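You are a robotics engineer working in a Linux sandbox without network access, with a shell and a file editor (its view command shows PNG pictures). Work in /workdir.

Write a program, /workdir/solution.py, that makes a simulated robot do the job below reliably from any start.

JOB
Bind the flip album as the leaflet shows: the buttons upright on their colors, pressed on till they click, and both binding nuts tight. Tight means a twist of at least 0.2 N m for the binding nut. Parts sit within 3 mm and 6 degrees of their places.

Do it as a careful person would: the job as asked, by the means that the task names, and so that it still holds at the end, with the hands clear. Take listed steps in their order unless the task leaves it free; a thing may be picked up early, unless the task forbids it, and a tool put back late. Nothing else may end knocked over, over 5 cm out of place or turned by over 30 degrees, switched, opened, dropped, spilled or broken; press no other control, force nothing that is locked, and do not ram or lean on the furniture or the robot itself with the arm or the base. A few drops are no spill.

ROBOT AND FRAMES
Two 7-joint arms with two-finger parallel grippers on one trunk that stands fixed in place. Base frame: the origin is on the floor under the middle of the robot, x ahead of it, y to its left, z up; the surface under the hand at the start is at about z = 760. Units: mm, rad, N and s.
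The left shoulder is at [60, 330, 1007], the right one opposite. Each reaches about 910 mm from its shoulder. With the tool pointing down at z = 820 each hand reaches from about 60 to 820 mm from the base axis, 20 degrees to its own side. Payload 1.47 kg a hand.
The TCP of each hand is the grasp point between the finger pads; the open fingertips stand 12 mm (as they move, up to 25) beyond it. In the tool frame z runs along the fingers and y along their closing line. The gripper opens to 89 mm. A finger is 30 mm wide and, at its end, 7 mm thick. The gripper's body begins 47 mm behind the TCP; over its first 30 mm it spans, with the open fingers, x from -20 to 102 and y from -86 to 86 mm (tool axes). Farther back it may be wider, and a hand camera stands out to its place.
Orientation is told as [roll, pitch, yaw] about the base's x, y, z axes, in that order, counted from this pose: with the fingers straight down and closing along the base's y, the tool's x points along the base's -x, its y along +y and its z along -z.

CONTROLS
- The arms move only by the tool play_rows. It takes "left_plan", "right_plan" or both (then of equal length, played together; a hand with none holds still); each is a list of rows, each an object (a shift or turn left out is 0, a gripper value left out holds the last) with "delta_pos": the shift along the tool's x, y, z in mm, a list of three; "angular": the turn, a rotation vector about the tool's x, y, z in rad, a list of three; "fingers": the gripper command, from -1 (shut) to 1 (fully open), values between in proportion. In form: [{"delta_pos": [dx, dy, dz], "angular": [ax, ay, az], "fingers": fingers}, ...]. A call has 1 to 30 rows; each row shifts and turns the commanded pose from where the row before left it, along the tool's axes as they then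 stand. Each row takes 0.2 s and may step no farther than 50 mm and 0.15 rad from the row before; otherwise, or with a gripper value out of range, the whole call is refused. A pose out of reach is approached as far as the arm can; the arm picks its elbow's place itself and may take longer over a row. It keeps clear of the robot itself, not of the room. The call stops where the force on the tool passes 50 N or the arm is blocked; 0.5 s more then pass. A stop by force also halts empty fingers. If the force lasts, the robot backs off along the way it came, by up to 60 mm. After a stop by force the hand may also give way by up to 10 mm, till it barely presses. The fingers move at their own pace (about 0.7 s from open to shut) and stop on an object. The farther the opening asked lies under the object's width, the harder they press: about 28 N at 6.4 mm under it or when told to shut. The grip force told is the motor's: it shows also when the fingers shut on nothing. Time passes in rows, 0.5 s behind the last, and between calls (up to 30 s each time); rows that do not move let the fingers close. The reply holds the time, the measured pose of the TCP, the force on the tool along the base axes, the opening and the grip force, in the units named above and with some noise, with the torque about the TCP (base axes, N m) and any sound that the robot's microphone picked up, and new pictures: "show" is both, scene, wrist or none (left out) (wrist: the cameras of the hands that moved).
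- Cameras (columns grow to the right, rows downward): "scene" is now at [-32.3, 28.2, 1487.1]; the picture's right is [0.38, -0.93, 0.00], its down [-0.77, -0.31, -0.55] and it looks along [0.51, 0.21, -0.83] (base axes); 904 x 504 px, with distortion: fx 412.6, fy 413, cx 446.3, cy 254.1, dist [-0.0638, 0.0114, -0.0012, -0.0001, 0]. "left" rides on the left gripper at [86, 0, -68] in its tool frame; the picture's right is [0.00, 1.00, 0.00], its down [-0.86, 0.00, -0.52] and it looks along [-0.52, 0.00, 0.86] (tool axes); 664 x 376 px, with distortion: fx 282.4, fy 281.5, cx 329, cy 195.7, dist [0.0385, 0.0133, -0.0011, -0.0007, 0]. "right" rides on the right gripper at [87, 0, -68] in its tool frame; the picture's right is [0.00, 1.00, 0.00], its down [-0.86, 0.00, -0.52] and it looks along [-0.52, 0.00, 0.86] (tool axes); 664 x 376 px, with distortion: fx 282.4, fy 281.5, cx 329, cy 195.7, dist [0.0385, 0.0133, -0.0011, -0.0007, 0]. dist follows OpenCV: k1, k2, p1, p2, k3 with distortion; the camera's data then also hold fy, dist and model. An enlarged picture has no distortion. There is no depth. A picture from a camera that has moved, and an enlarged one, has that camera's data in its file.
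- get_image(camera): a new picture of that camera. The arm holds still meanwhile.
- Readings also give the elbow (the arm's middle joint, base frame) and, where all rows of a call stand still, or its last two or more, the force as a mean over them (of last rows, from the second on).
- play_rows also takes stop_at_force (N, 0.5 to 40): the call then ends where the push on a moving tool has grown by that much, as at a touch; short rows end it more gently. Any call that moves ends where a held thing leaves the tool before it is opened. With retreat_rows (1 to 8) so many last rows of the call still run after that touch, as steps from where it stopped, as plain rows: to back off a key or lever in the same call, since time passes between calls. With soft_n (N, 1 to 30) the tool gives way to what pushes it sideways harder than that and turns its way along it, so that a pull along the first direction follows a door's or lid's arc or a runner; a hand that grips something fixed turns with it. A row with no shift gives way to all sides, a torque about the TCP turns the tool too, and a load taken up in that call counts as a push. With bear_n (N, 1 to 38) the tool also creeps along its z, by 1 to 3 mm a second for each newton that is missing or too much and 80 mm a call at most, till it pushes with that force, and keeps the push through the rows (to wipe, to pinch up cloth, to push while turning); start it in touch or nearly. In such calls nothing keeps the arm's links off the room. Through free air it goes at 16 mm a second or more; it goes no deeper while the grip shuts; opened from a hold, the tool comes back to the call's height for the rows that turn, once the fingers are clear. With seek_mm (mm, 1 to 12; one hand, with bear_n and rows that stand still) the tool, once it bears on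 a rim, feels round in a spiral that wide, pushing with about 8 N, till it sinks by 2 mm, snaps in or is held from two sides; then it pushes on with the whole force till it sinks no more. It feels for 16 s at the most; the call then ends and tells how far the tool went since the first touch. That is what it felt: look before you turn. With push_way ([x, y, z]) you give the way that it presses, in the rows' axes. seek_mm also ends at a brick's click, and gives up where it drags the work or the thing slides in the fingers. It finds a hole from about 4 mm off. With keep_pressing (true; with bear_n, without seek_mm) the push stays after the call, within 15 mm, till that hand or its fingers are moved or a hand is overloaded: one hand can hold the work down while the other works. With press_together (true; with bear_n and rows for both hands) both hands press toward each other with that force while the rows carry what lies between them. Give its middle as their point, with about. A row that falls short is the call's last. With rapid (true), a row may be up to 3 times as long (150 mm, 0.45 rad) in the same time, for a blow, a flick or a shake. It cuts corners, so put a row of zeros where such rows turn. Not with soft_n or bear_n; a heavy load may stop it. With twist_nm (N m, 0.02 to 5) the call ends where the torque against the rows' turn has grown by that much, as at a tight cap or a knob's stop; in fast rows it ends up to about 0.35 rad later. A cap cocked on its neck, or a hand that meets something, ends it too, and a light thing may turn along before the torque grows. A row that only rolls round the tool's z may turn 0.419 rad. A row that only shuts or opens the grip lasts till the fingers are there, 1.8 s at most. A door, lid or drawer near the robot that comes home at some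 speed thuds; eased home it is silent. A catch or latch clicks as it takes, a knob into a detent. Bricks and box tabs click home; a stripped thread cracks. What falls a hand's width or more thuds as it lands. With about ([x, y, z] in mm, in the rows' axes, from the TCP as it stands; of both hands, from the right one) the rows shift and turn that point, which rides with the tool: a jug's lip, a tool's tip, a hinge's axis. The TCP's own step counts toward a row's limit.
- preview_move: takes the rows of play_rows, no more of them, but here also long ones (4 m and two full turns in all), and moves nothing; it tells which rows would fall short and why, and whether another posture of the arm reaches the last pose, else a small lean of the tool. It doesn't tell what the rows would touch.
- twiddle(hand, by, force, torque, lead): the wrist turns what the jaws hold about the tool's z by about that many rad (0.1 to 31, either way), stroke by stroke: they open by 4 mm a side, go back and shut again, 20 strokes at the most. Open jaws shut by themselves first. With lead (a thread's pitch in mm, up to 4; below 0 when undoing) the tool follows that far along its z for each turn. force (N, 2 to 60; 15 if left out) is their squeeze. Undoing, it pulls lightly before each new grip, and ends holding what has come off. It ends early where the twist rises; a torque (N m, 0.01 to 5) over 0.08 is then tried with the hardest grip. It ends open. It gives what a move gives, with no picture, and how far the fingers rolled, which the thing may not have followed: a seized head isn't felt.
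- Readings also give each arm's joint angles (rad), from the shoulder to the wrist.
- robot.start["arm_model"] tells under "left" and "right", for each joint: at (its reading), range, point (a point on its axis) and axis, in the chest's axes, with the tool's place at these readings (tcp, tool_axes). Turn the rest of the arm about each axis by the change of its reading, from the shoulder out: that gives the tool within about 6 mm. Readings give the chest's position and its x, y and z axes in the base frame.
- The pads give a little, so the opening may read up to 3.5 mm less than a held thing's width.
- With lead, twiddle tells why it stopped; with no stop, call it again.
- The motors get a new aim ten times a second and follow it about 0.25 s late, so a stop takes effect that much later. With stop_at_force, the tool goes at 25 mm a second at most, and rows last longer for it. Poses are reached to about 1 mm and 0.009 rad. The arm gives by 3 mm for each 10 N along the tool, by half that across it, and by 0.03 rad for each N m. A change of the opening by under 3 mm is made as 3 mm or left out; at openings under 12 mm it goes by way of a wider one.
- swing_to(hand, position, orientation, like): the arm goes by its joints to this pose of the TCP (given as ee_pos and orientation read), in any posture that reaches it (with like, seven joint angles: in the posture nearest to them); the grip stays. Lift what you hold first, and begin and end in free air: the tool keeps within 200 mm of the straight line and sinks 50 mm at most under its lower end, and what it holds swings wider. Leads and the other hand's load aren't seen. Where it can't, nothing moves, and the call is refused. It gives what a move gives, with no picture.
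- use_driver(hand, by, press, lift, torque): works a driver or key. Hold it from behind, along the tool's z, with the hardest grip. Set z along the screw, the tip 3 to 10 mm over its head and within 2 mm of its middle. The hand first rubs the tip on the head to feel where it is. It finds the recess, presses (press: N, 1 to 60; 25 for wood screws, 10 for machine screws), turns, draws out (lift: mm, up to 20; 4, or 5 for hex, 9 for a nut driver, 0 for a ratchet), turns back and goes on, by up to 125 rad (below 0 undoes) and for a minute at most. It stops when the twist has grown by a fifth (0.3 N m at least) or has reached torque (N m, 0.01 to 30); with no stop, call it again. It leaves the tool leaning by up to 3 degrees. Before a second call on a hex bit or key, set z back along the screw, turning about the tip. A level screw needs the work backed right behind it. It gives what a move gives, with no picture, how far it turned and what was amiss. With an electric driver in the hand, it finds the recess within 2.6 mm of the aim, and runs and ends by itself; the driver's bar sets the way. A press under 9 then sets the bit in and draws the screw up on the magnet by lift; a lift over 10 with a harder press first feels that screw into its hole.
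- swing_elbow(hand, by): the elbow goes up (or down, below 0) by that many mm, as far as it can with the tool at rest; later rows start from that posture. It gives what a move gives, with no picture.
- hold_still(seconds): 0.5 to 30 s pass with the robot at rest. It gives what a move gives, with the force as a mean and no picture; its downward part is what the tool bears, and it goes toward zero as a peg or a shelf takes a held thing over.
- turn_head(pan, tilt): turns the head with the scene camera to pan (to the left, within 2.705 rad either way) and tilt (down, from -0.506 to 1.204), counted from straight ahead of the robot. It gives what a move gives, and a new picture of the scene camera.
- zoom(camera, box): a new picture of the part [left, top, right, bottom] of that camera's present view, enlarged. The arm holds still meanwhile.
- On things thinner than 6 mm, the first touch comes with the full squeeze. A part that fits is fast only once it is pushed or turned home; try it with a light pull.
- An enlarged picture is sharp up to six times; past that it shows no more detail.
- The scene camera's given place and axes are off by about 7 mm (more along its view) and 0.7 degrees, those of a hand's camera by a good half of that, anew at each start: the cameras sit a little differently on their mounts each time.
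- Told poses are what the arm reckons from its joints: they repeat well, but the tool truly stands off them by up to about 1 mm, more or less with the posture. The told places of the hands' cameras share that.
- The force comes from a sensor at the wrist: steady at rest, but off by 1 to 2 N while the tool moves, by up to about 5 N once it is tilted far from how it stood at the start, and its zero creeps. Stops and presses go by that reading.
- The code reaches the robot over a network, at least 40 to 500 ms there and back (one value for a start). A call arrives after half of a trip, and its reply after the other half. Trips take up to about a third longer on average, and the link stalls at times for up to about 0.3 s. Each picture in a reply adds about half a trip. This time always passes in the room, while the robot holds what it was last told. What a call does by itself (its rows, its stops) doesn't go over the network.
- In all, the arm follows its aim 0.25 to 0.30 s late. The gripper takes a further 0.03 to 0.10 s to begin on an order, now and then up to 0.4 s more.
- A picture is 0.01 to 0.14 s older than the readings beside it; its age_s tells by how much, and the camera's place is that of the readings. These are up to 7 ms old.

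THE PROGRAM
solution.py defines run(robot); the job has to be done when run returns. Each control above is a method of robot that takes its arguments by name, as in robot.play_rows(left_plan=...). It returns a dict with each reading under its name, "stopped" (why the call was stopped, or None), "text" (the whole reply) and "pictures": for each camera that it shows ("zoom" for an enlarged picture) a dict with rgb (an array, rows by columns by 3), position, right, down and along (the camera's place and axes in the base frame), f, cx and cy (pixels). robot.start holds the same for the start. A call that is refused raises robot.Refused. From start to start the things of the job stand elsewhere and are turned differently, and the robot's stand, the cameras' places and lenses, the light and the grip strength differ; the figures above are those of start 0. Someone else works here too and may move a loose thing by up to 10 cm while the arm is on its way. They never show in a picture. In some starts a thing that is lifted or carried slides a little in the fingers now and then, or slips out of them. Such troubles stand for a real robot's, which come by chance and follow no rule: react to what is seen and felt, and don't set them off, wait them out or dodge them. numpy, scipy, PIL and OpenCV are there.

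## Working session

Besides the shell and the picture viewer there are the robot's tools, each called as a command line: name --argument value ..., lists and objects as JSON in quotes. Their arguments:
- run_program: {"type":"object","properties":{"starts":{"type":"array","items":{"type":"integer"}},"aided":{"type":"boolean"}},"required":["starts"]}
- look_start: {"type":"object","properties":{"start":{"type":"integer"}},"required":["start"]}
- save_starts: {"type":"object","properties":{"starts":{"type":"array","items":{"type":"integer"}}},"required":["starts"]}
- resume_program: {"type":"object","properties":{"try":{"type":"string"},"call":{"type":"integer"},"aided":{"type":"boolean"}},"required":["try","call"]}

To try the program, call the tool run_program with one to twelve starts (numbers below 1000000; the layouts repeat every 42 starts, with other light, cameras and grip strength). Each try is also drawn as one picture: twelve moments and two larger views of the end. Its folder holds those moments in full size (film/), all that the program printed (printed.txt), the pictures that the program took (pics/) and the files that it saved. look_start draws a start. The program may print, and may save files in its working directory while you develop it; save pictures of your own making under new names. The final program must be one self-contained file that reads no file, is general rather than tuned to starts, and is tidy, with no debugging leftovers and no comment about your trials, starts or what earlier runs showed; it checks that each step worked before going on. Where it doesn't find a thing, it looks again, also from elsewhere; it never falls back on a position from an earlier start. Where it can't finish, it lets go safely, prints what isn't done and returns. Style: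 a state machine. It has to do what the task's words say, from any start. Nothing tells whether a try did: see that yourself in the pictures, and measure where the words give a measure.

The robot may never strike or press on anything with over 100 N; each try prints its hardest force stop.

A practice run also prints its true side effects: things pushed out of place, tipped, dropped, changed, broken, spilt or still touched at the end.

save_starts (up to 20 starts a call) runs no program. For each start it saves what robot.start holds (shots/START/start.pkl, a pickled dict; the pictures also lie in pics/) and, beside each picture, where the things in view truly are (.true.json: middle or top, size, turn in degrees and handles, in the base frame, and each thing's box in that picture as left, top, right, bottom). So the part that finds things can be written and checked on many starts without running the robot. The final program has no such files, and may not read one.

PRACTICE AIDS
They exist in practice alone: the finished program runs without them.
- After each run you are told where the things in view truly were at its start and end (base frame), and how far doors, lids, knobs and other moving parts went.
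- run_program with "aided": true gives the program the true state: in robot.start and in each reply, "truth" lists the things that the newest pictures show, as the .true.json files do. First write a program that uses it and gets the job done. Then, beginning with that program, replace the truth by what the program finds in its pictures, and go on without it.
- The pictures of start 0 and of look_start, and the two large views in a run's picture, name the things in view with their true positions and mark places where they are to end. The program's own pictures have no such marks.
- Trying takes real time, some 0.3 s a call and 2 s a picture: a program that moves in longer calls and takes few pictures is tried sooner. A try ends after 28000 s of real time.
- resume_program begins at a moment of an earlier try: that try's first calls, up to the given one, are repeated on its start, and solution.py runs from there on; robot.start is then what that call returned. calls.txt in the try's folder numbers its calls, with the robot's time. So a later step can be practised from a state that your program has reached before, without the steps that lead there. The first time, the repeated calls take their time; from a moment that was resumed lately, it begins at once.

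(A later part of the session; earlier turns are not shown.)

```bash
cd /workdir; cat src/40_survey.py src/60_plan.py
```

```text
# ---------------------------------------------------------------- finding the board and the parts

Sighting = namedtuple('Sighting', 'score part view')
Hint = namedtuple('Hint', 'value kind pose chart')
BOARD_SPREAD = (10, 10, 10, 0.012, 0.012, 0.02)


def find_board(view):
    """The board's pose in a wide picture, or None."""
    middle = view.slid(view.camera @ level(0, 0, 1), BOARD_Z)
    T, score = locate(view, board_outline, [level(*middle[:3, 3])], 400, np.radians(np.arange(-20, 21)),
                      BOARD_SPREAD, step=5.0)
    return T if score > 0.75 else None


def fit_board(views, board):
    """Fits the board's rim against the dark table."""
    tones = [view.tone for view in views]
    for view in views:
        view.tone = toned(np.minimum(view.rgb, 0.25 * np.percentile(view.rgb, 85, axis=(0, 1))), 1.0)
    board, _ = refine(views, lambda _, eye: board_outline(eye), board, BOARD_SPREAD, (25, 20, 14, 10, 6, 4, 2))
    for view, tone in zip(views, tones):
        view.tone = tone
    return refine(views, lambda _, eye: board_outline(eye), board, BOARD_SPREAD, (1.5, 1.0))[0]


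def sighted(view, part, score):
    """A fit counts for less if little of the part is in sight."""
    return Sighting(score * min(1.0, view.shows(view.project(part.body[::7])).mean() / 0.7), part, view)


def measure(view, part, within, yaws, guesses=None):
    """Fits a part within so many mm of its pose and near one of these turns, and also from the other guessed
    poses. By default those are the leans at which it may lie, tried only if it doesn't fit well."""
    kind, T = part.kind, part.pose
    step = max(0.5 if kind.round else 0.8, 1.3 * view.mm_per_pixel(T[:3, 3]))
    fit = locate(view, kind.outline, [T], within, yaws, kind.spread, step)
    if not kind.round and tilt_of(T) < 0.02:
        flat = locate(view, kind.outline, [T], within, yaws, (2, 2, 0.4, 0.003, 0.003, 0.03), step)
        flat = refine([view], lambda _, eye: kind.outline(eye), flat[0], kind.spread, (0.5 * step,))
        fit = flat if flat[1] > fit[1] - 0.02 else fit
    if guesses is None and fit[1] < kind.least_score + 0.1:
        guesses = [pose(part.middle, lean + own) @ level(0, 0, kind.depth / 2, yaw_of(T))
                   for lean, own in product(ring(0, 1) + kind.leans, ring(0, 1) + [lean_of(T)] * int(tilt_of(T) > 0.1))]
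    if guesses:
        other = locate(view, kind.outline, guesses, within, yaws, kind.spread, step, tries=6)
        fit = other if other[1] > fit[1] + 0.03 else fit
    return sighted(view, Part(kind, fit[0]), fit[1])


def measure_overturned(view, part, within):
    """Fits a nut or a button that lies on its side or upside down, within so many mm of this part's place."""
    kind, ground, fits = part.kind, part.body[:, 2].min(), []
    for tilt, yaws in product(kind.topples, np.split(span(0.1, 2 * np.pi - 0.1, 0.2), 4)):
        lying = pose(turn=(0, tilt, 0)) @ level(0, 0, kind.depth / 2)

        def outline(eye):
            points, tangents = kind.shape(moved(np.linalg.inv(lying), eye))
            return moved(lying, points), tangents @ lying[:3, :3].T

        guess = view.slid(level(*part.middle), ground - moved(lying, kind.body)[:, 2].min())
        T, score = locate(view, outline, [guess], within, yaws, (2, 2, 2, 0.03, 0.03, 0.1),
                          max(0.5, 1.3 * view.mm_per_pixel(part.middle)), tries=2)
        rests = abs(T[2, 3] - guess[2, 3]) < 8 and tilt_of(T) < 0.3
        fits.append(sighted(view, Part(kind, T @ lying), score * rests))
    return max(fits, key=lambda fit: evidence(fit, kind.shape))


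def evidence(sighting, outline):
    """How much speaks for a fit: the points of its outline that lie on edges, less those that don't."""
    eye = moved(np.linalg.inv(sighting.part.pose), sighting.view.camera[:3, 3])
    return (2 * sighting.score - 1) * len(outline(eye)[0])


def measure_loose(view, part, within):
    """Fits a loose part within so many mm of its place; a round one may have any turn, or be overturned."""
    kind = part.kind
    if tilt_of(part.pose) > MOST_TOOL_TILT:
        part = Part(kind, raised(view.slid(level(*part.middle), part.body[:, 2].min() + kind.depth / 2), kind.depth / 2))
    upright = measure(view, part, within, kind.yaws(np.pi if kind.round else 0.12))
    if not kind.topples:
        return upright
    overturned = measure_overturned(view, part, within + 6)
    return overturned if evidence(overturned, kind.shape) > evidence(upright, kind.outline) else upright


def find_fallen(view, part, known):
    """Fits a sheet or a spacer that has fallen from about this pose. It may lean steeply, or lie high up on the album."""
    kind, below = part.kind, levelled(part.pose, BOARD_Z + 20)
    planes = [pose(view.slid(below, BOARD_Z + z)[:3, 3], lean) @ level(0, 0, 0, yaw_of(below))
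              for slope, count in ((0, 1), (0.2, 6), (0.4, 12), (0.6, 12)) for lean in ring(slope, count)
              for z in np.arange(4 - 80 * slope, 66 + 50 * slope, 15)]
    fits = []
    for T in candidates(view, kind.outline, planes, 80, span(-kind.spin, kind.spin, 0.07), 2.5, 2):
        if len(fits) < 16 and T[2, 3] > TABLE_Z - 10 and not any(same_place(Part(kind, T), other) for other in known):
            T, _ = polished(view, kind.outline, T, (6, 6, 12, 0.15, 0.15, 0.06), 2.5)
            T, score = polished(view, kind.outline, T, kind.spread, 0.8)
            new = T[2, 3] > TABLE_Z - 5 and not any(same_place(Part(kind, T), other) for other in known)
            fits.append(sighted(view, Part(kind, T), score * new))
    return max(fits, key=lambda fit: fit.score)


def measure_load(hand):
    """The pose of the part in a hand, which may have slid or turned between the fingers; None if it doesn't show."""
    part, tool = hand.carried, hand.pose
    kind, pads = part.kind, moved(tool, (0, 0, fingertip(hand.opening) - 3))
    slips = [pose(pads + sink * tool[:3, 2], angle * tool[:3, 1]) @ pose(-pads) @ part.pose
             for sink, angle in product((-1.5, 0, 1.5, 3, 4.5), kind.swings)]
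    score, seen, _ = measure(hand.view(part.body, 8), part, 7, kind.yaws(np.pi if kind.round else 0.05), slips)
    T = seen.pose
    if len(kind.holes):
        views = [hand.view(moved(T, [hole]), 8) for hole in kind.holes]
        T, score = refine(views, lambda _, eye: kind.outline(eye), T, (1, 1, 1, 0.01, 0.004, 0.01), (1.2, 0.8, 0.5, 0.3))
    return T if score >= kind.least_score - 0.15 else None


def find_mark(hand, outline, T, within, depth=0.01):
    """Where a mark of the album shows in a close picture: within so many mm of T, and about depth off its plane."""
    view = hand.view(moved(T, outline(np.zeros(3))[0]), within)
    found, score = locate(view, outline, [T], within, (0.0,), (2, 2, depth, 0.001, 0.001, 0.001), step=0.3, tries=6)
    if score < 0.6:
        raise Setback('the album does not show clearly')
    return found[:3, 3]


def find_album(hand, bench, within):
    """The album's pose, from its marks."""
    album, marks = bench.album, bench.marks()
    if bench.seat().kind in BUTTONS:
        found = [find_mark(hand, field_outline, marks[0], min(within, 10), 0.5)]
    else:
        found = [find_mark(hand, tip_outline, mark, within) for mark in marks]
    places = moved(np.linalg.inv(album), [mark[:3, 3] for mark in marks])
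    if len(found) == 2:
        eye, across = (hand.pose @ hand.mount)[:3, 3], found[1] - found[0]
        found = eye + (found - eye) * 2 * POST_Y / np.linalg.norm(across)
        album = level(0, 0, 0, np.arctan2(-across[0], across[1]))
    album = shifted(album, (found - moved(album, places)).mean(0))
    if abs(album[2, 3] - ALBUM_Z) > 4:
        raise Setback('the album does not sit in its jig')
    return album


def find_clutter(view, bench, part):
    """Points on what lies round a part on the dark table, beside or behind the board."""
    frame, half, eye = level(*part.pose[:2, 3], CLUTTER_Z), 45, view.camera[:3, 3]
    flat, shown = view.flattened(frame, (half, half), 1.0)
    places = moved(frame, np.dstack([*np.indices(shown.shape) - half, np.zeros(shown.shape)]))
    rays = places[:, :, None] + (eye - places)[:, :, None] * span(-10, 20, 2)[:, None] / (eye[2] - CLUTTER_Z)
    bare = shown & (bench.relief().room(rays, 2) > 0) & (moved(np.linalg.inv(bench.board), places)[..., 0] > -BOARD_HALF[0])
    lit = bare & (flat.mean(2) > 0.27 * np.percentile(view.rgb.mean(2), 92))
    return places[cv2.morphologyEx(lit.astype(np.uint8), cv2.MORPH_OPEN, np.ones((3, 3))) > 0]


def settled(sighting, relief, within):
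    """The part slid along the line of sight till it rests on something, if that is within so many mm."""
    _, part, view = sighting
    T = part.pose
    if tilt_of(T) < 0.05:
        T = levelled(T)
    shifts = sorted(np.arange(-within, within + 0.1, 0.25), key=abs)
    body = part.kind.body[::7] * (0.9, 0.9, 1)
    for U in (view.slid(T, T[2, 3] + shift) for shift in shifts):
        if abs(relief.room(moved(U, body))) <= 0.15:
            return Part(part.kind, U)
    return Part(part.kind, T)


class Chart:
    """What one view shows of a stretch of the workplace, seen from above in the plane of the parts' tops."""
    STEP = 1.25

    def __init__(self, view, relief, middle, half):
        self.view, self.relief = view, relief
        self.frame = relief.board @ level(*middle, 11)
        self.eye = moved(np.linalg.inv(self.frame), view.camera[:3, 3])
        flat, self.shown = view.flattened(self.frame, half, self.STEP)
        self.field = edge_field(flat, self.shown)
        bare, shown = view.flattened(relief.board, np.array(BOARD_HALF) - 5, 4.0)
        self.wood = np.median(bare[shown] if shown.any() else flat.reshape(-1, 3), axis=0) + 4
        self.colour, self.light = self.coloured(flat)
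        cells = np.moveaxis(np.indices(self.shown.shape), 0, -1) - np.array(self.shown.shape) // 2
        self.places = moved(self.frame, np.dstack([cells * self.STEP, np.zeros(self.shown.shape)]))
        self.open = self.shown & (middle[0] + cells[..., 0] * self.STEP < relief.wall)

    def coloured(self, rgb):
        share = (rgb + 4.0) / self.wood
        return share[..., :2] / share.mean(-1, keepdims=True), share.mean(-1)

    @staticmethod
    def alike(kind, colour, light):
        return np.exp(-(kind.unlike(colour) / 0.13) ** 2) * (light > 0.12)

    def cover(self, part):
        """Leaves what this part hides out of the search for colours."""
        hull = cv2.convexHull(self.view.project(part.body[::7]).astype(np.int32))
        mask = cv2.fillConvexPoly(np.zeros_like(self.view.hidden), hull, 1)
        self.open &= cv2.remap(mask, self.view.project(self.places).astype(np.float32), None, cv2.INTER_NEAREST) == 0

    def matches(self, outline, yaws, count, gap, bonus=0.0):
        score, yaw = match(self.field, self.STEP, outline, yaws, self.eye)
        return [(value, self.frame @ level(x, y, 0, yaw[cell]))
                for value, x, y, cell in peaks((score + bonus) * self.open, self.STEP, gap, count) if value > 0.25]

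    def sheet_hints(self):
        for value, T in self.matches(lambda _: box(0, 0, 0, 29, 60), HALF_ROUND, 5, 40):
            bands = [self.view.flattened(T @ level(s * POST_X, 0, 0), (6, 30), 2.0)[0] for s in (-1, 1)]
            colours = [self.coloured(np.median(band, axis=(0, 1)))[0] for band in bands]
            for kind in {min([BACK_COVER, *SHEETS], key=lambda kind: kind.unlike(colour)) for colour in colours}:
                yield Hint(value - min(map(kind.unlike, colours)), kind, T, self)

    def hints(self, kind):
        if kind is SPACER:
            for value, T in self.matches(SPACER.outline, HALF_ROUND, 8, 12):
                strip = self.view.flattened(T, (3, 50), 2.0)[0]
                if self.coloured(np.percentile(strip, 75, axis=(0, 1)))[1] < 0.6:
                    yield Hint(value, kind, T, self)
            return
        alike = self.alike(kind, self.colour, self.light) * self.open
        disc = cv2.getStructuringElement(cv2.MORPH_ELLIPSE, (2 * round(kind.radius / self.STEP) + 1,) * 2)
        share = cv2.filter2D(alike.astype(np.float32), -1, disc / disc.sum())
        rim = lambda eye: drum(eye, kind.radius, 0, -min(kind.depth, 9))
        for value, T in self.matches(rim, (0.0,), 4, 22, 0.6 * share):
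            if value > 0.6:
                yield Hint(value, kind, T, self)

    def fitted(self, kind, T):
        """Fits a part whose top shows at T; it is taken to lie on what the line of sight meets first."""
        for z in np.arange(ALBUM_Z + POST_HEIGHT, TABLE_Z, -1.0):
            top = self.view.slid(T, z + kind.depth)
            if np.median(self.relief.heights(moved(top, ring(4, 6)))) >= z:
                break
        if kind.round:
            upright = measure(self.view, Part(kind, top), 7, kind.yaws(np.pi))
            return self.overturned(Part(kind, top)) if kind.topples and upright.score < kind.least_score else upright
        flips = np.arange(0, kind.period, np.pi)
        return measure(self.view, Part(kind, top), 4, np.add.outer(flips, kind.yaws(0.05)).ravel())

    def overturned(self, part):
        """Fits an overturned part. From afar much else looks like that, so its colour has to agree, and it is never sure."""
        score, part, view = measure_overturned(self.view, part, 13)
        uv = np.clip(view.project(part.body[::5]), 0, view.size - 1).astype(int)
        alike = self.alike(part.kind, *self.coloured(view.rgb[uv[:, 1], uv[:, 0]])).mean() > 0.4
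        return Sighting(min(score, part.kind.least_score) * alike, part, view)


def same_place(a, b):
    """Whether two parts lie so that they can only be one and the same thing."""
    return (a.kind.round == b.kind.round and isinstance(a.kind, Sheet) == isinstance(b.kind, Sheet)
            and np.linalg.norm(a.middle[:2] - b.middle[:2]) < (14 if a.kind.round else 10)
            and abs(a.middle[2] - b.middle[2]) < 20)


def confirmed(hints, wanted, known):
    """Follows up the hints, best first, till the wanted parts are found for sure. Known parts are passed by."""
    fits, kept = [], []
    for hint in sorted(hints, key=lambda hint: -hint.value):
        kind = hint.kind
        sure = [s for s in kept if s.part.kind is kind and s.score >= kind.least_score + 0.1]
        tried = [other for other, _ in fits if other.kind is kind]
        if len(sure) >= wanted[kind] or len(tried) >= wanted[kind] + 5 or any(apart(hint.pose, o.pose) < 8 for o in tried):
            continue
        fits.append((hint, hint.chart.fitted(kind, hint.pose)))
        kept = []
        for _, sighting in sorted(fits, key=lambda fit: fit[0].kind.least_score - fit[1].score - 0.4 * fit[0].value):
            part, others = sighting.part, [s.part for s in kept]
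            if (sighting.score >= part.kind.least_score and sum(o.kind is part.kind for o in others) < wanted[part.kind]
                    and not any(same_place(part, other) for other in others + known)):
                kept.append(sighting)
    return kept


def sightings(charts, wanted, known):
    """The wanted parts (so many of each kind) that the charts show, apart from the known ones."""
    hints = [hint for chart in charts if set(wanted) & set(SHEETS) for hint in chart.sheet_hints()]
    hints += [hint for chart in charts if SPACER in wanted for hint in chart.hints(SPACER)]
    found = confirmed(hints, wanted, known)
    for chart, part in product(charts, known + [sighting.part for sighting in found]):
        if part.kind is not SHEETS[-1]:
            chart.cover(part)
    return found + confirmed([hint for chart, kind in product(charts, wanted) if kind.round
                              for hint in chart.hints(kind)], wanted, known)


# ---------------------------------------------------------------- planning

Grasp = namedtuple('Grasp', 'hand tool width gap')    # the tool's pose is in the part's frame
Plan = namedtuple('Plan', 'part grasp goal way')      # the way is 'bind', 'relay' or 'drag'
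APPROACHES = ((12, 3, 0.0), (6, 1, 1.5))              # the opening over the width, the room round it, a penalty


@lru_cache(None)
def grips(kind):
    """All ways to hold a kind of part: the tool's poses in the part's frame, the widths and the penalties."""
    ways = []
    for hold in kind.holds:
        for turn, pitch, depth, offset in product(hold.headings, hold.pitches, hold.depths, hold.offsets):
            on_pad = np.clip(offset, -12, 12)
            tool = pose((offset - on_pad, 0, 0), (0, pitch, 0)) @ level(on_pad, 0, depth - fingertip(hold.width))
            cost = hold.cost + 1.5 * abs(pitch - hold.pitches[0]) + 0.3 * (hold.depths[0] - depth) + abs(offset) / 16
            ways.append((level(*hold.centre, turn) @ DOWN @ tool, hold.width, cost))
    return [np.array(column) for column in zip(*ways)]


def laid_down(kind, grasp):
    """The most upright pose in which a part can be set down with this grasp, counted from the ground."""
    pitch = np.arctan2(grasp.tool[2, 0], -grasp.tool[2, 2])
    quarters = np.ceil((abs(pitch) - MOST_LEAN) / (np.pi / 2))
    T = pose(turn=-np.sign(pitch) * quarters * np.pi / 2 * grasp.tool[:3, 1])
    return raised(T, -moved(T, kind.body)[:, 2].min())


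def drop(kind, grasp):
    """How far over the ground the part may be when it is set down with this grasp; the gripper gets there first."""
    body = gripper_body(grasp.width, grasp.width + RELEASE)
    return max(MOST_DROP, 0.1 - moved(laid_down(kind, grasp) @ grasp.tool, body)[:, 2].min())


class Planner:
    """Finds ways to move one part. The first of the hands is preferred; so are closing lines other than
    the shunned ones, and fingers that keep away from what stands behind the board."""

    def __init__(self, bench, hands, shunned, part, ignoring=()):
        self.bench, self.hands, self.shunned, self.part = bench, hands, shunned, part
        self.relief = bench.relief(without=[part, *ignoring])

    def room(self, grasp, T, gap, margin):
        """How far the gripper stays over everything when it holds the part at T."""
        tool = T @ grasp.tool
        if not (grasp.hand.reaches(tool) and grasp.hand.reaches(raised(tool, 60))):
            return -np.inf
        return self.relief.room(moved(tool, gripper_body(grasp.width, grasp.width + gap)), margin)

    def grasps(self, T, makeshift, most_pitch=np.inf):
        """The proper or the makeshift grasps by which the part can be picked up at T, best first."""
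        tools, widths, costs = grips(self.part.kind)
        placed = T @ tools
        usable = np.flatnonzero(((costs >= MAKESHIFT) == makeshift) & (tool_tilt(tools) <= most_pitch + 0.001)
                                & (tool_tilt(placed) <= MOST_TOOL_TILT))
        costs = costs + 2.5 * tool_tilt(placed) + sum(1.5 * (np.abs(placed[:, :3, 1] @ line) > 0.9) for line in self.shunned)
        fingers = np.linalg.inv(self.bench.board)[0] @ placed
        behind = fingers[:, 3] + 15 * np.abs(fingers[:, 0]) + (widths / 2 + 20) * np.abs(fingers[:, 1]) - BOARD_HALF[0] - 20
        costs += (0.03 + 0.15 * len(self.shunned)) * np.maximum(0, behind)
        totals = costs[usable, None, None] + np.array([0, 0.5])[:, None] + [cost for _, _, cost in APPROACHES]
        for k, hand, approach in zip(*np.unravel_index(np.argsort(totals, axis=None, kind='stable'), totals.shape)):
            gap, margin, _ = APPROACHES[approach]
            grasp = Grasp(self.hands[hand], tools[usable[k]], widths[usable[k]], gap)
            if self.room(grasp, T, gap, margin) >= 0.2:
                yield grasp

    def fits(self, grasp, seat):
        """Whether the part, held like that, can be brought to this pose in the album."""
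        kind = self.part.kind
        return self.room(grasp, seat, 1, kind.seat_margin) >= -kind.seat_drop

    def direct(self, T, makeshift=False):
        """A plan that takes the part from T straight into the album."""
        kind = self.part.kind
        seats = [self.bench.seat().pose @ level(0, 0, 0, turn) for turn in kind.seat_turns]
        for grasp in self.grasps(T, makeshift, kind.seat_tilt):
            best_roll = MAX_ROLL if kind is NUT else grasp.hand.roll(T @ grasp.tool) / 2
            for seat in sorted(seats, key=lambda seat: abs(grasp.hand.roll(seat @ grasp.tool) - best_roll)):
                if self.fits(grasp, seat):
                    return Plan(self.part, grasp, seat, 'bind')
        return None

    def free_spots(self):
        """Level poses on the bare board with room for the part: the roomy ones first, and of those the ones near the album."""
        kind, board = self.part.kind, self.bench.board
        body, spots = kind.body[::23] + kind.depth * UP, []
        for x, y, _ in lattice(span(-90, 90, 10), span(-360, 360, 15), [0]):
            for turn in ALL_ROUND[::2]:
                spot = level(x, y, 0, turn)
                if np.all(np.abs(moved(spot, body)[:, :2]) < np.array(BOARD_HALF) - 20):
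                    margins = [m for m in (8, 20, 30) if self.relief.room(moved(board @ spot, body), m) > -0.5]
                    if margins:
                        spots.append((np.hypot(x, y) - 6 * margins[-1], board @ spot))
                    elif kind.round:
                        break
        return [spot for _, spot in sorted(spots, key=lambda spot: spot[0])]

    def leads_on(self, T):
        """Whether the part can be bound from T or, if it is overturned there, be given a quarter turn."""
        if tilt_of(T) > MOST_TOOL_TILT:
            return any(self.grasps(T, False))
        return self.direct(T) or self.part.kind.depth < 4 and self.direct(T, True)

    def relay(self, grasps, onward=True):
        """A plan that sets the part down on a free spot; with onward, on one from where the job goes on."""
        kind, verdicts = self.part.kind, {}
        drops = sorted(((drop(kind, grasp), grasp) for grasp in islice(grasps, 400)), key=lambda pair: pair[0])
        drops = [pair for pair in drops[:12] if pair[0] <= (RIGHTING_DROP if kind.topples else MOST_DROP)]
        spots = self.free_spots() if drops else []
        for height, grasp in drops:
            for T in spots @ laid_down(kind, grasp) if spots else ():
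                room = self.room(grasp, T, RELEASE, 4) if grasp.hand.at_ease(T @ grasp.tool) else -np.inf
                key = T.round(1).tobytes()
                if room >= -height:
                    if onward and key not in verdicts and len(verdicts) < 40:
                        verdicts[key] = self.leads_on(T)
                    if not onward or verdicts.get(key):
                        return Plan(self.part, grasp, raised(T, max(0, -room)), 'relay')
        return None

    def drag(self):
        """A plan that drags the part, with the fingertips on its top, to a spot where it can be picked up."""
        T, body, tips = self.part.pose, self.part.body[::5], gripper_body(TIP_OPENING, TIP_OPENING)
        surface = Relief(self.bench.board, np.inf, self.part.body)
        tools = [tool_at(self.part.middle + aside, turn)
                 for aside, turn in product(ring(0, 1) + ring(6, 8) + ring(12, 8), ALL_ROUND)]
        tools = [raised(tool, -surface.room(moved(tool, tips))) for tool in tools]
        tools = [tool for tool in tools if self.relief.room(moved(tool, tips), 1) > 1]
        for distance, direction in product(span(20, 120, 10), ring(1, 16) if tools else ()):
            shifts = span(4, distance, 4)[:, None, None] * direction
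            goal, rooms = shifted(T, distance * direction), self.relief.room(body + shifts)
            on_board = np.all(np.abs(moved(np.linalg.inv(self.bench.board), goal[:3, 3])[:2]) < np.array(BOARD_HALF) - 5)
            if on_board and rooms.min() > -2.5 and any(self.grasps(raised(goal, -rooms[-1]), False)):
                for tool, hand in product(tools, self.hands):
                    if (hand.reaches(tool) and hand.reaches(shifted(tool, distance * direction + 60 * UP))
                            and self.relief.room(moved(tool, tips) + shifts, 1).min() > 1):
                        return Plan(self.part, Grasp(hand, np.linalg.inv(T) @ tool, TIP_OPENING, 0), goal, 'drag')
        return None


def viewpoints(hand, relief, target, first_heading, distance):
    """Poses from which a hand's camera has a clear view of a point, best first."""
    outward = np.cross((0, 0, 1), hand.shoulder - target)
    for tilt, turn in product((0, 0.2, 0.4, 0.6), sorted(wrapped(ALL_ROUND), key=abs)):
        tool = tool_at(target, first_heading + turn, tilt * outward / np.linalg.norm(outward)) @ level(-20, 0, -distance)
        sight = np.linspace(target, (tool @ hand.mount)[:3, 3], 80)[6:]
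        if (hand.reaches(tool) and relief.room(sight, 3) > 0
                and relief.room(moved(tool, gripper_body(LOOKING_OPENING, LOOKING_OPENING)), 8) >= CLEARANCE):
            yield tool
```

```bash
cd /workdir; cat src/50_hand.py; cat dev/exp_drop.py
```

```text
# ---------------------------------------------------------------- the robot

def fingertip(opening):
    """How far the fingertips stand beyond the TCP."""
    return np.sqrt(55 ** 2 - (opening / 2 - 9) ** 2) - 30.04


def finger_command(opening):
    return float(np.clip(2 * opening / FULL_OPENING - 1, -1, 1))


def finger_outline(opening):
    """The fingers' edges that the hand camera sees, in the tool frame."""
    z, edges = fingertip(opening) - 0.18 * ((opening - 20) / 69) ** 2, []
    for s in (-1, 1):
        y = s * (opening / 2 + 0.06)
        edges += [line((14.6, y + s * 2.5, z - 0.33), (14.6, y + s * 6, z - 0.33), 0.5),
                  line((16, y + s * 6.85, z - 3), (16, y + s * 6.85, z - 13), 0.7),
                  line((-11, y, z - 0.53), (11, y, z - 0.53), 1.0),
                  line((-14.86, y, z - 6), (-14.86, y, z - 32), 1.0),
                  line((7.66, y + s * 13.87, z - 5.19), (7.66, y + s * 13.87, z - 14.19), 0.7),
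                  line((7.66, y + s * 8, z - 3.19), (7.66, y + s * 10.5, z - 3.19), 0.4)]
    return joined(*edges)


@lru_cache(None)
def gripper_body(width, opening):
    """Points on the gripper's underside, in the tool frame, as it goes from opening to width."""
    z, inner, outer = fingertip(width), width / 2, opening / 2
    side = np.vstack([
        lattice(span(-15.5, 15.5, 2.5), span(inner + 0.5, outer + 6.8, 2.5), [z]),
        lattice([-15.5, 15.5], [inner + 0.5, outer + 6.8], span(z - 4, z - 40, 4)),
        lattice([-15.5, 15.5], span(inner + 0.5, outer + 20, 5), span(z - 44, -47, 5)),
        lattice(span(-8, 8, 4), [outer + 10.5, outer + 14], [z - 5]),
        *(lattice(span(-15, 15, 5), span(outer + near, outer + far, 5), [z - rise])
          for near, far, rise in ((0, 20, 41), (20, 32, 50), (32, 53, 60)))])
    return np.vstack([side, side * (1, -1, 1), lattice(span(-28, 28, 6), span(-54, 54, 6), [-47]),
                      lattice(span(30, 104, 6), span(-30, 30, 6), [-55]),
                      lattice([-50, 50, 104], [-50, 50], [-100]), lattice([-60], span(-45, 45, 10), span(-100, -320, 12))])


def tool_at(place, yaw, lean=(0, 0, 0)):
    return pose(place, lean) @ level(0, 0, 0, yaw) @ DOWN


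def heading(tool):
    return yaw_of(tool @ DOWN)


def tool_tilt(tools):
    return np.arccos(np.clip(-tools[..., 2, 2], -1, 1))


def screwing(tool, axis, by, step):
    """The tool's poses as it turns a nut down an upright post through this point."""
    return [pose(axis - UP * turn * THREAD_PITCH / (2 * np.pi), (0, 0, -turn)) @ pose(-axis) @ tool
            for turn in span(0, by, step)[1:]]


class Link:
    """The robot's controls; keeps the latest readings and the sounds heard."""

    def __init__(self, robot):
        self.robot, self.now = robot, dict(robot.start)
        self.lenses = dict(robot.start['pictures'])
        self.heard = ''

    def call(self, control, **arguments):
        try:
            reply = getattr(self.robot, control)(**arguments)
        except self.robot.Refused as refusal:
            raise Setback(f'{control} was refused: {refusal}') from refusal
        self.now.update(reply)
        self.heard += str(reply.get('heard') or '')
        return reply

    def zoom(self, camera, camera_pose, points):
        """An enlarged picture of the part of a camera's view that holds these points."""
        lens = self.lenses[camera]
        size = np.array(lens['rgb'].shape[1::-1])
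        d = moved(np.linalg.inv(camera_pose), points)
        ray = np.clip(d[:, :2] / np.maximum(d[:, 2:], 1.0), -1.5, 1.5)
        uv = ray * (1 + lens['dist'][0] * (ray * ray).sum(1, keepdims=True)) * lens['f'] + (lens['cx'], lens['cy'])
        extent = size * np.clip((np.ptp(uv, axis=0) / size).max(), 1 / 6, 1)
        corner = np.clip((uv.min(0) + uv.max(0) - extent) / 2, 0, size - extent)
        return self.call('zoom', camera=camera, box=[int(v) for v in (*corner, *(corner + extent))])['pictures']['zoom']


Load = namedtuple('Load', 'kind pose width')  # a held part, with its pose in the tool frame


class Hand:
    """One arm with its gripper and camera."""

    def __init__(self, link, name):
        self.link, self.name = link, name
        self.side = 1 if name == 'left' else -1
        self.shoulder = SHOULDER * (1, self.side, 1)
        self.mount = pose(CAMERA_PLACE, (0, -CAMERA_TILT, 0)) @ level(0, 0, 0, np.pi / 2)
        self.calibrated = False
        self.aim = self.pose    # where the tool should stand, given what it was last told
        self.load, self.lost = None, False

    def reading(self, name):
        return self.link.now[f'{self.name}_{name}']

    @property
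    def pose(self):
        return pose(self.reading('ee_pos'), Rotation.from_euler('xyz', self.reading('orientation')).as_rotvec()) @ DOWN

    @property
    def opening(self):
        return self.reading('gripper_width')

    @property
    def force(self):
        return np.array(self.reading('ft_force'))

    @property
    def push(self):
        return self.force[2]

    @property
    def twist(self):
        return self.reading('torque')[2]

    @property
    def wound(self):
        """Whether the shoulder or the forearm has turned round toward the end of its range."""
        return np.abs(self.reading('joint angles'))[[0, 4]].max() > 2

    @property
    def carried(self):
        return Part(self.load.kind, self.pose @ self.load.pose)

    def body(self, opening=None):
        """Points on the gripper, as it goes to that opening, and on its load, in the tool frame."""
        points = gripper_body(*sorted((round(self.opening), round(opening or self.opening))))
        return np.vstack([points, moved(self.load.pose, self.load.kind.body[::5])]) if self.load else points

    def fingertips(self):
        """Points on the ends of the fingers."""
        points = self.body()
        return moved(self.pose, points[points[:, 2] > points[:, 2].max() - 1])

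    def bearing(self, tool):
        wrist = moved(tool, (0, 0, -WRIST_LENGTH)) - self.shoulder
        return np.arctan2(wrist[1], wrist[0])

    def roll(self, tool):
        """Where the last joint stands in its range at this pose, counted like the yaw."""
        return wrapped(heading(tool) + np.pi - self.bearing(tool))

    def present_roll(self):
        joint = self.side * self.reading('joint angles')[6]
        return joint + wrapped(self.roll(self.pose) - joint)

    def reaches(self, tool):
        wrist = (moved(tool, (0, 0, -WRIST_LENGTH)) - self.shoulder) @ tool[:3, :3]
        return (np.hypot(np.hypot(*wrist[:2]) - SHOULDER_OFFSET, wrist[2]) <= ARM_LENGTH
                and abs(self.roll(tool)) <= MAX_ROLL)

    def at_ease(self, tool):
        """Whether the wrist stays well within its range; it allows a steep lean only toward the side."""
        roll = abs(self.roll(tool))
        return roll < 2.1 and (roll > 1.45 or tool_tilt(tool) < MOST_TOOL_TILT)

    def rest_pose(self):
        place = PARK * (1, self.side, 1)
        return tool_at(place, np.clip(self.present_roll(), -2, 2) - np.pi + self.bearing(tool_at(place, 0)))

    def way(self, goal, step):
        """Poses on the straight way to goal; the hand turns the way round that its last joint allows."""
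        start = self.aim
        turn = wrapped(heading(goal) - heading(start))
        if abs(turn) > 0.3:
            turn = self.roll(goal) - self.present_roll() + wrapped(self.bearing(goal) - self.bearing(start))
        shift, lean = goal[:3, 3] - start[:3, 3], lean_of(start @ DOWN)
        tip = lean_of(goal @ DOWN) - lean
        n = int(max(np.linalg.norm(shift) / step, (abs(turn) + np.linalg.norm(tip)) / 0.14)) + 1
        return [tool_at(start[:3, 3] + t * shift, heading(start) + t * turn, lean + t * tip)
                for t in np.arange(1, n + 1) / n]

    def play(self, poses, opening=None, **limit):
        """Moves through the poses, or up to a limit of the force; returns whether it met that."""
        rows, last = [], self.aim
        for goal in poses:
            jump = goal[:3, 3] - last[:3, 3]
            for share in np.linspace(1, 0, int(np.linalg.norm(jump) / 45) + 2)[1:]:
                reached = shifted(goal, -share * jump)
                step, last = np.linalg.inv(last) @ reached, reached
                rows.append({'delta_pos': step[:3, 3].tolist(), 'angular': turn_of(step).tolist()})
        if opening is not None:
            rows[0]['fingers'] = finger_command(opening)
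        for first in range(0, len(rows), 30):
            stopped = self.link.call('play_rows', **{f'{self.name}_plan': rows[first:first + 30]}, **limit)['stopped']
            self.aim = self.pose
            if self.load and not self.holds(self.load.width):
                kind, self.load, self.lost = self.load.kind, None, True
                raise Setback(f'the {kind.name} slipped out of the fingers')
            if stopped and limit and 'force' in stopped:
                return True
            if stopped:
                raise Setback(stopped)
        miss = np.linalg.inv(last) @ self.pose
        if np.linalg.norm(miss[:3, 3]) > 15:
            raise Setback(f'the {self.name} arm fell short')
        if np.linalg.norm(miss[:3, 3]) < 2.5 and np.linalg.norm(turn_of(miss)) < 0.02:
            self.aim = last @ pose(0.4 * miss[:3, 3], 0.3 * turn_of(miss))
        return False

    def go(self, goal, step=25.0, **limit):
        return self.play(self.way(goal, step), **limit)

    def travel(self, goal, relief, opening=None):
        """Goes over everything in the way, and ends at goal or as far over it as keeps it clear."""
        if self.reading('joint angles')[1] < LOW_ELBOW and not self.wound:
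            self.link.call('swing_elbow', hand=self.name, by=200)
        body = self.body(opening)
        poses = [shifted(T, -relief.board[:3, 0] * relief.overreach(moved(T, body)))
                 for T in (self.aim, *self.way(goal, 25.0))]
        lifts = [max(0, CLEARANCE - relief.room(points, 8), LOWEST_TRAVEL - points[:, 2].min())
                 for points in (moved(T, body) for T in poses)]
        lifts = np.array(lifts) + [T[2, 3] for T in poses]
        ridge = np.minimum(np.maximum.accumulate(lifts), np.maximum.accumulate(lifts[::-1])[::-1])
        ridge[:-1] = np.maximum(ridge[:-1], ridge[1:])
        self.play([raised(T, z - T[2, 3]) for T, z in zip(poses, ridge)], opening)

    def straighten(self):
        """Swings to the place of rest from near by, into the posture from which the arm reaches out best."""
        rest = self.rest_pose()
        if np.linalg.norm(self.pose[:3, 3] - rest[:3, 3]) > 150:
            raise Setback(f'the {self.name} arm does not get to its place of rest')
        with suppress(Setback):
            self.link.call('swing_to', hand=self.name, position=rest[:3, 3].tolist(), orientation=[0, 0, float(heading(rest))],
                           like=[*POSTURE, float(self.side * self.roll(rest))])
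        self.aim = self.pose

    def approach(self, goal, up, heights, touch=TOUCH):
        """Comes down along up toward goal, righting itself at each of these heights, till it touches
        something. Returns the height at which it ends."""
        free = self.push
        for height in heights:
            ahead = (self.pose[:3, 3] - goal[:3, 3]) @ up - height
            touched = self.go(shifted(goal, height * up), np.clip(ahead / 8, 0.7, 5.0), stop_at_force=touch)
            if touched or self.push - free > touch / 2:
                break
        return (self.pose[:3, 3] - goal[:3, 3]) @ up

    def coax(self, free):
        """Presses lightly on what the load has caught on, and gives way to the side to which that pushes it,
        till the force is back at free. Returns how far it has given way."""
        start = goal = raised(self.aim, GIVE * (self.push - free[2] - TOUCH - 1))
        for _ in range(5):
            self.go(goal, 1.0)
            force = self.force - free
            if force[2] < 1:
                break
            goal = shifted(goal, force * (1, 1, 0) * 0.6 / max(0.6, np.hypot(*force[:2])))
        return goal[:3, 3] - start[:3, 3]

    def ease(self, free=0.0):
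        """Backs off till the push is no longer much over free."""
        for _ in range(3):
            if self.push - free > TOUCH:
                self.go(raised(self.aim, GIVE * (self.push - free - 1)))

    def grip(self, opening):
        self.link.call('play_rows', **{f'{self.name}_plan': [{'fingers': finger_command(opening)}]})

    def twiddle(self, by):
        """Turns a nut down stroke by stroke, by so many rad or till it meets its seat."""
        self.link.call('twiddle', hand=self.name, by=by, torque=0.08, lead=THREAD_PITCH)
        self.aim = self.pose

    def wrench(self, axis, width):
        """Turns a nut with the hardest grip, a little at a time, till it resists enough or turns out to run
        free. Returns the greatest twist felt."""
        free, twists = self.twist, [0.0]
        self.grip(0)
        for tool in screwing(self.aim, axis, 1.5, 0.08) if self.holds(width) else ():
            self.play([tool])
            twists.append(self.twist - free)
            if twists[-1] > NUT_TWIST or (len(twists) > 4 and max(twists) < 0.05):
                break
        return max(twists)

    def holds(self, width):
        return width - 4 < self.opening < width + 4

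    def release(self):
        """Lets go of the load, and returns it as it lies."""
        part, width = self.carried, self.load.width
        self.load = None
        self.grip(width + RELEASE)
        return part

    def sighting_poses(self, tools, points, room):
        """Those of the tool's poses at which the camera sees these points with so much room past the hand."""
        body = cKDTree(self.body())
        for tool in tools:
            ahead = moved(np.linalg.inv(tool @ self.mount), points)
            rays = moved(self.mount, np.linspace(0.3 * ahead, ahead, 40))
            if np.all(np.abs(ahead[:, :2]) < np.multiply((1.0, 0.55), ahead[:, 2:])) and body.query(rays)[0].min() > room:
                yield tool

    def view(self, points, margin):
        """An enlarged picture of these points, with a margin round them."""
        corners = np.vstack([points + side for side in ring(margin, 8)])
        picture = self.link.zoom(self.name, self.pose @ self.mount, corners)
        return View(picture, self.pose @ self.mount)

    def view_past(self, points, margin):
        """The same of things beyond the hand: what the fingers and their load hide is left out."""
        view, y, z = self.view(points, margin), self.opening / 2, fingertip(self.opening)
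        finger = np.vstack([lattice([-15.5, 16.5], [y, y + 7.5], [z, z - 50]), lattice([-8, 8], [y + 15], [z - 3, z - 50])])
        for side in (-1, 1):
            view.hide(moved(self.pose, finger * (1, side, 1)))
        if self.load:
            view.hide(self.carried.body)
        return view

    def calibrate(self):
        """Finds how the camera truly sits on the hand from the look of the fingers."""
        views = []
        for opening in (FULL_OPENING, 50, 20):
            self.grip(opening)
            outline = finger_outline(self.opening)
            views.append(self.view(moved(self.pose, outline[0]), 12))
            views[-1].outline, views[-1].camera = outline, self.mount
        seen, score = refine(views, lambda view, _: view.outline, np.eye(4), (4, 4, 4, 0.005, 0.005, 0.005),
                             (8, 7, 6, 4, 2.5, 1.5, 0.8, 0.5))
        if score < 0.6:
            raise Setback(f'the {self.name} camera does not show its fingers clearly')
        self.mount, self.calibrated = np.linalg.inv(seen) @ self.mount, True



# ---- experiment: drop parts on the way
_carry = Job.carry
_dropped = set()
def carry_(self):
    hand, link = self.hand, self.link
    if not hasattr(self, 'rng'): self.rng = np.random.default_rng(int(abs(link.robot.start['left_ee_pos'][0] * 1000 + link.robot.start['right_ee_pos'][1] * 77)) + DROP_SEED)
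    step = self.bench.done
    if step in _dropped: return _carry(self)
    _dropped.add(step)
    if self.rng.random() > (0.9 if step == 9 else DROP_P): return _carry(self)
    call = link.call
    def dropping(control, **k):
        rows = k.get(hand.name + '_plan')
        if rows:
            link.call = call
            n = int(self.rng.integers(len(rows)))
            rows[n]['fingers'] = finger_command(hand.load.width + 12)
            k[hand.name + '_plan'] = rows[:n + 2]
            log('DROP', hand.load.kind.name, n, 'of', len(rows))
        return call(control, **k)
    link.call = dropping
    try: return _carry(self)
    finally: link.call = call
Job.carry = carry_
DROP_P, DROP_SEED = 0.4, 0
```

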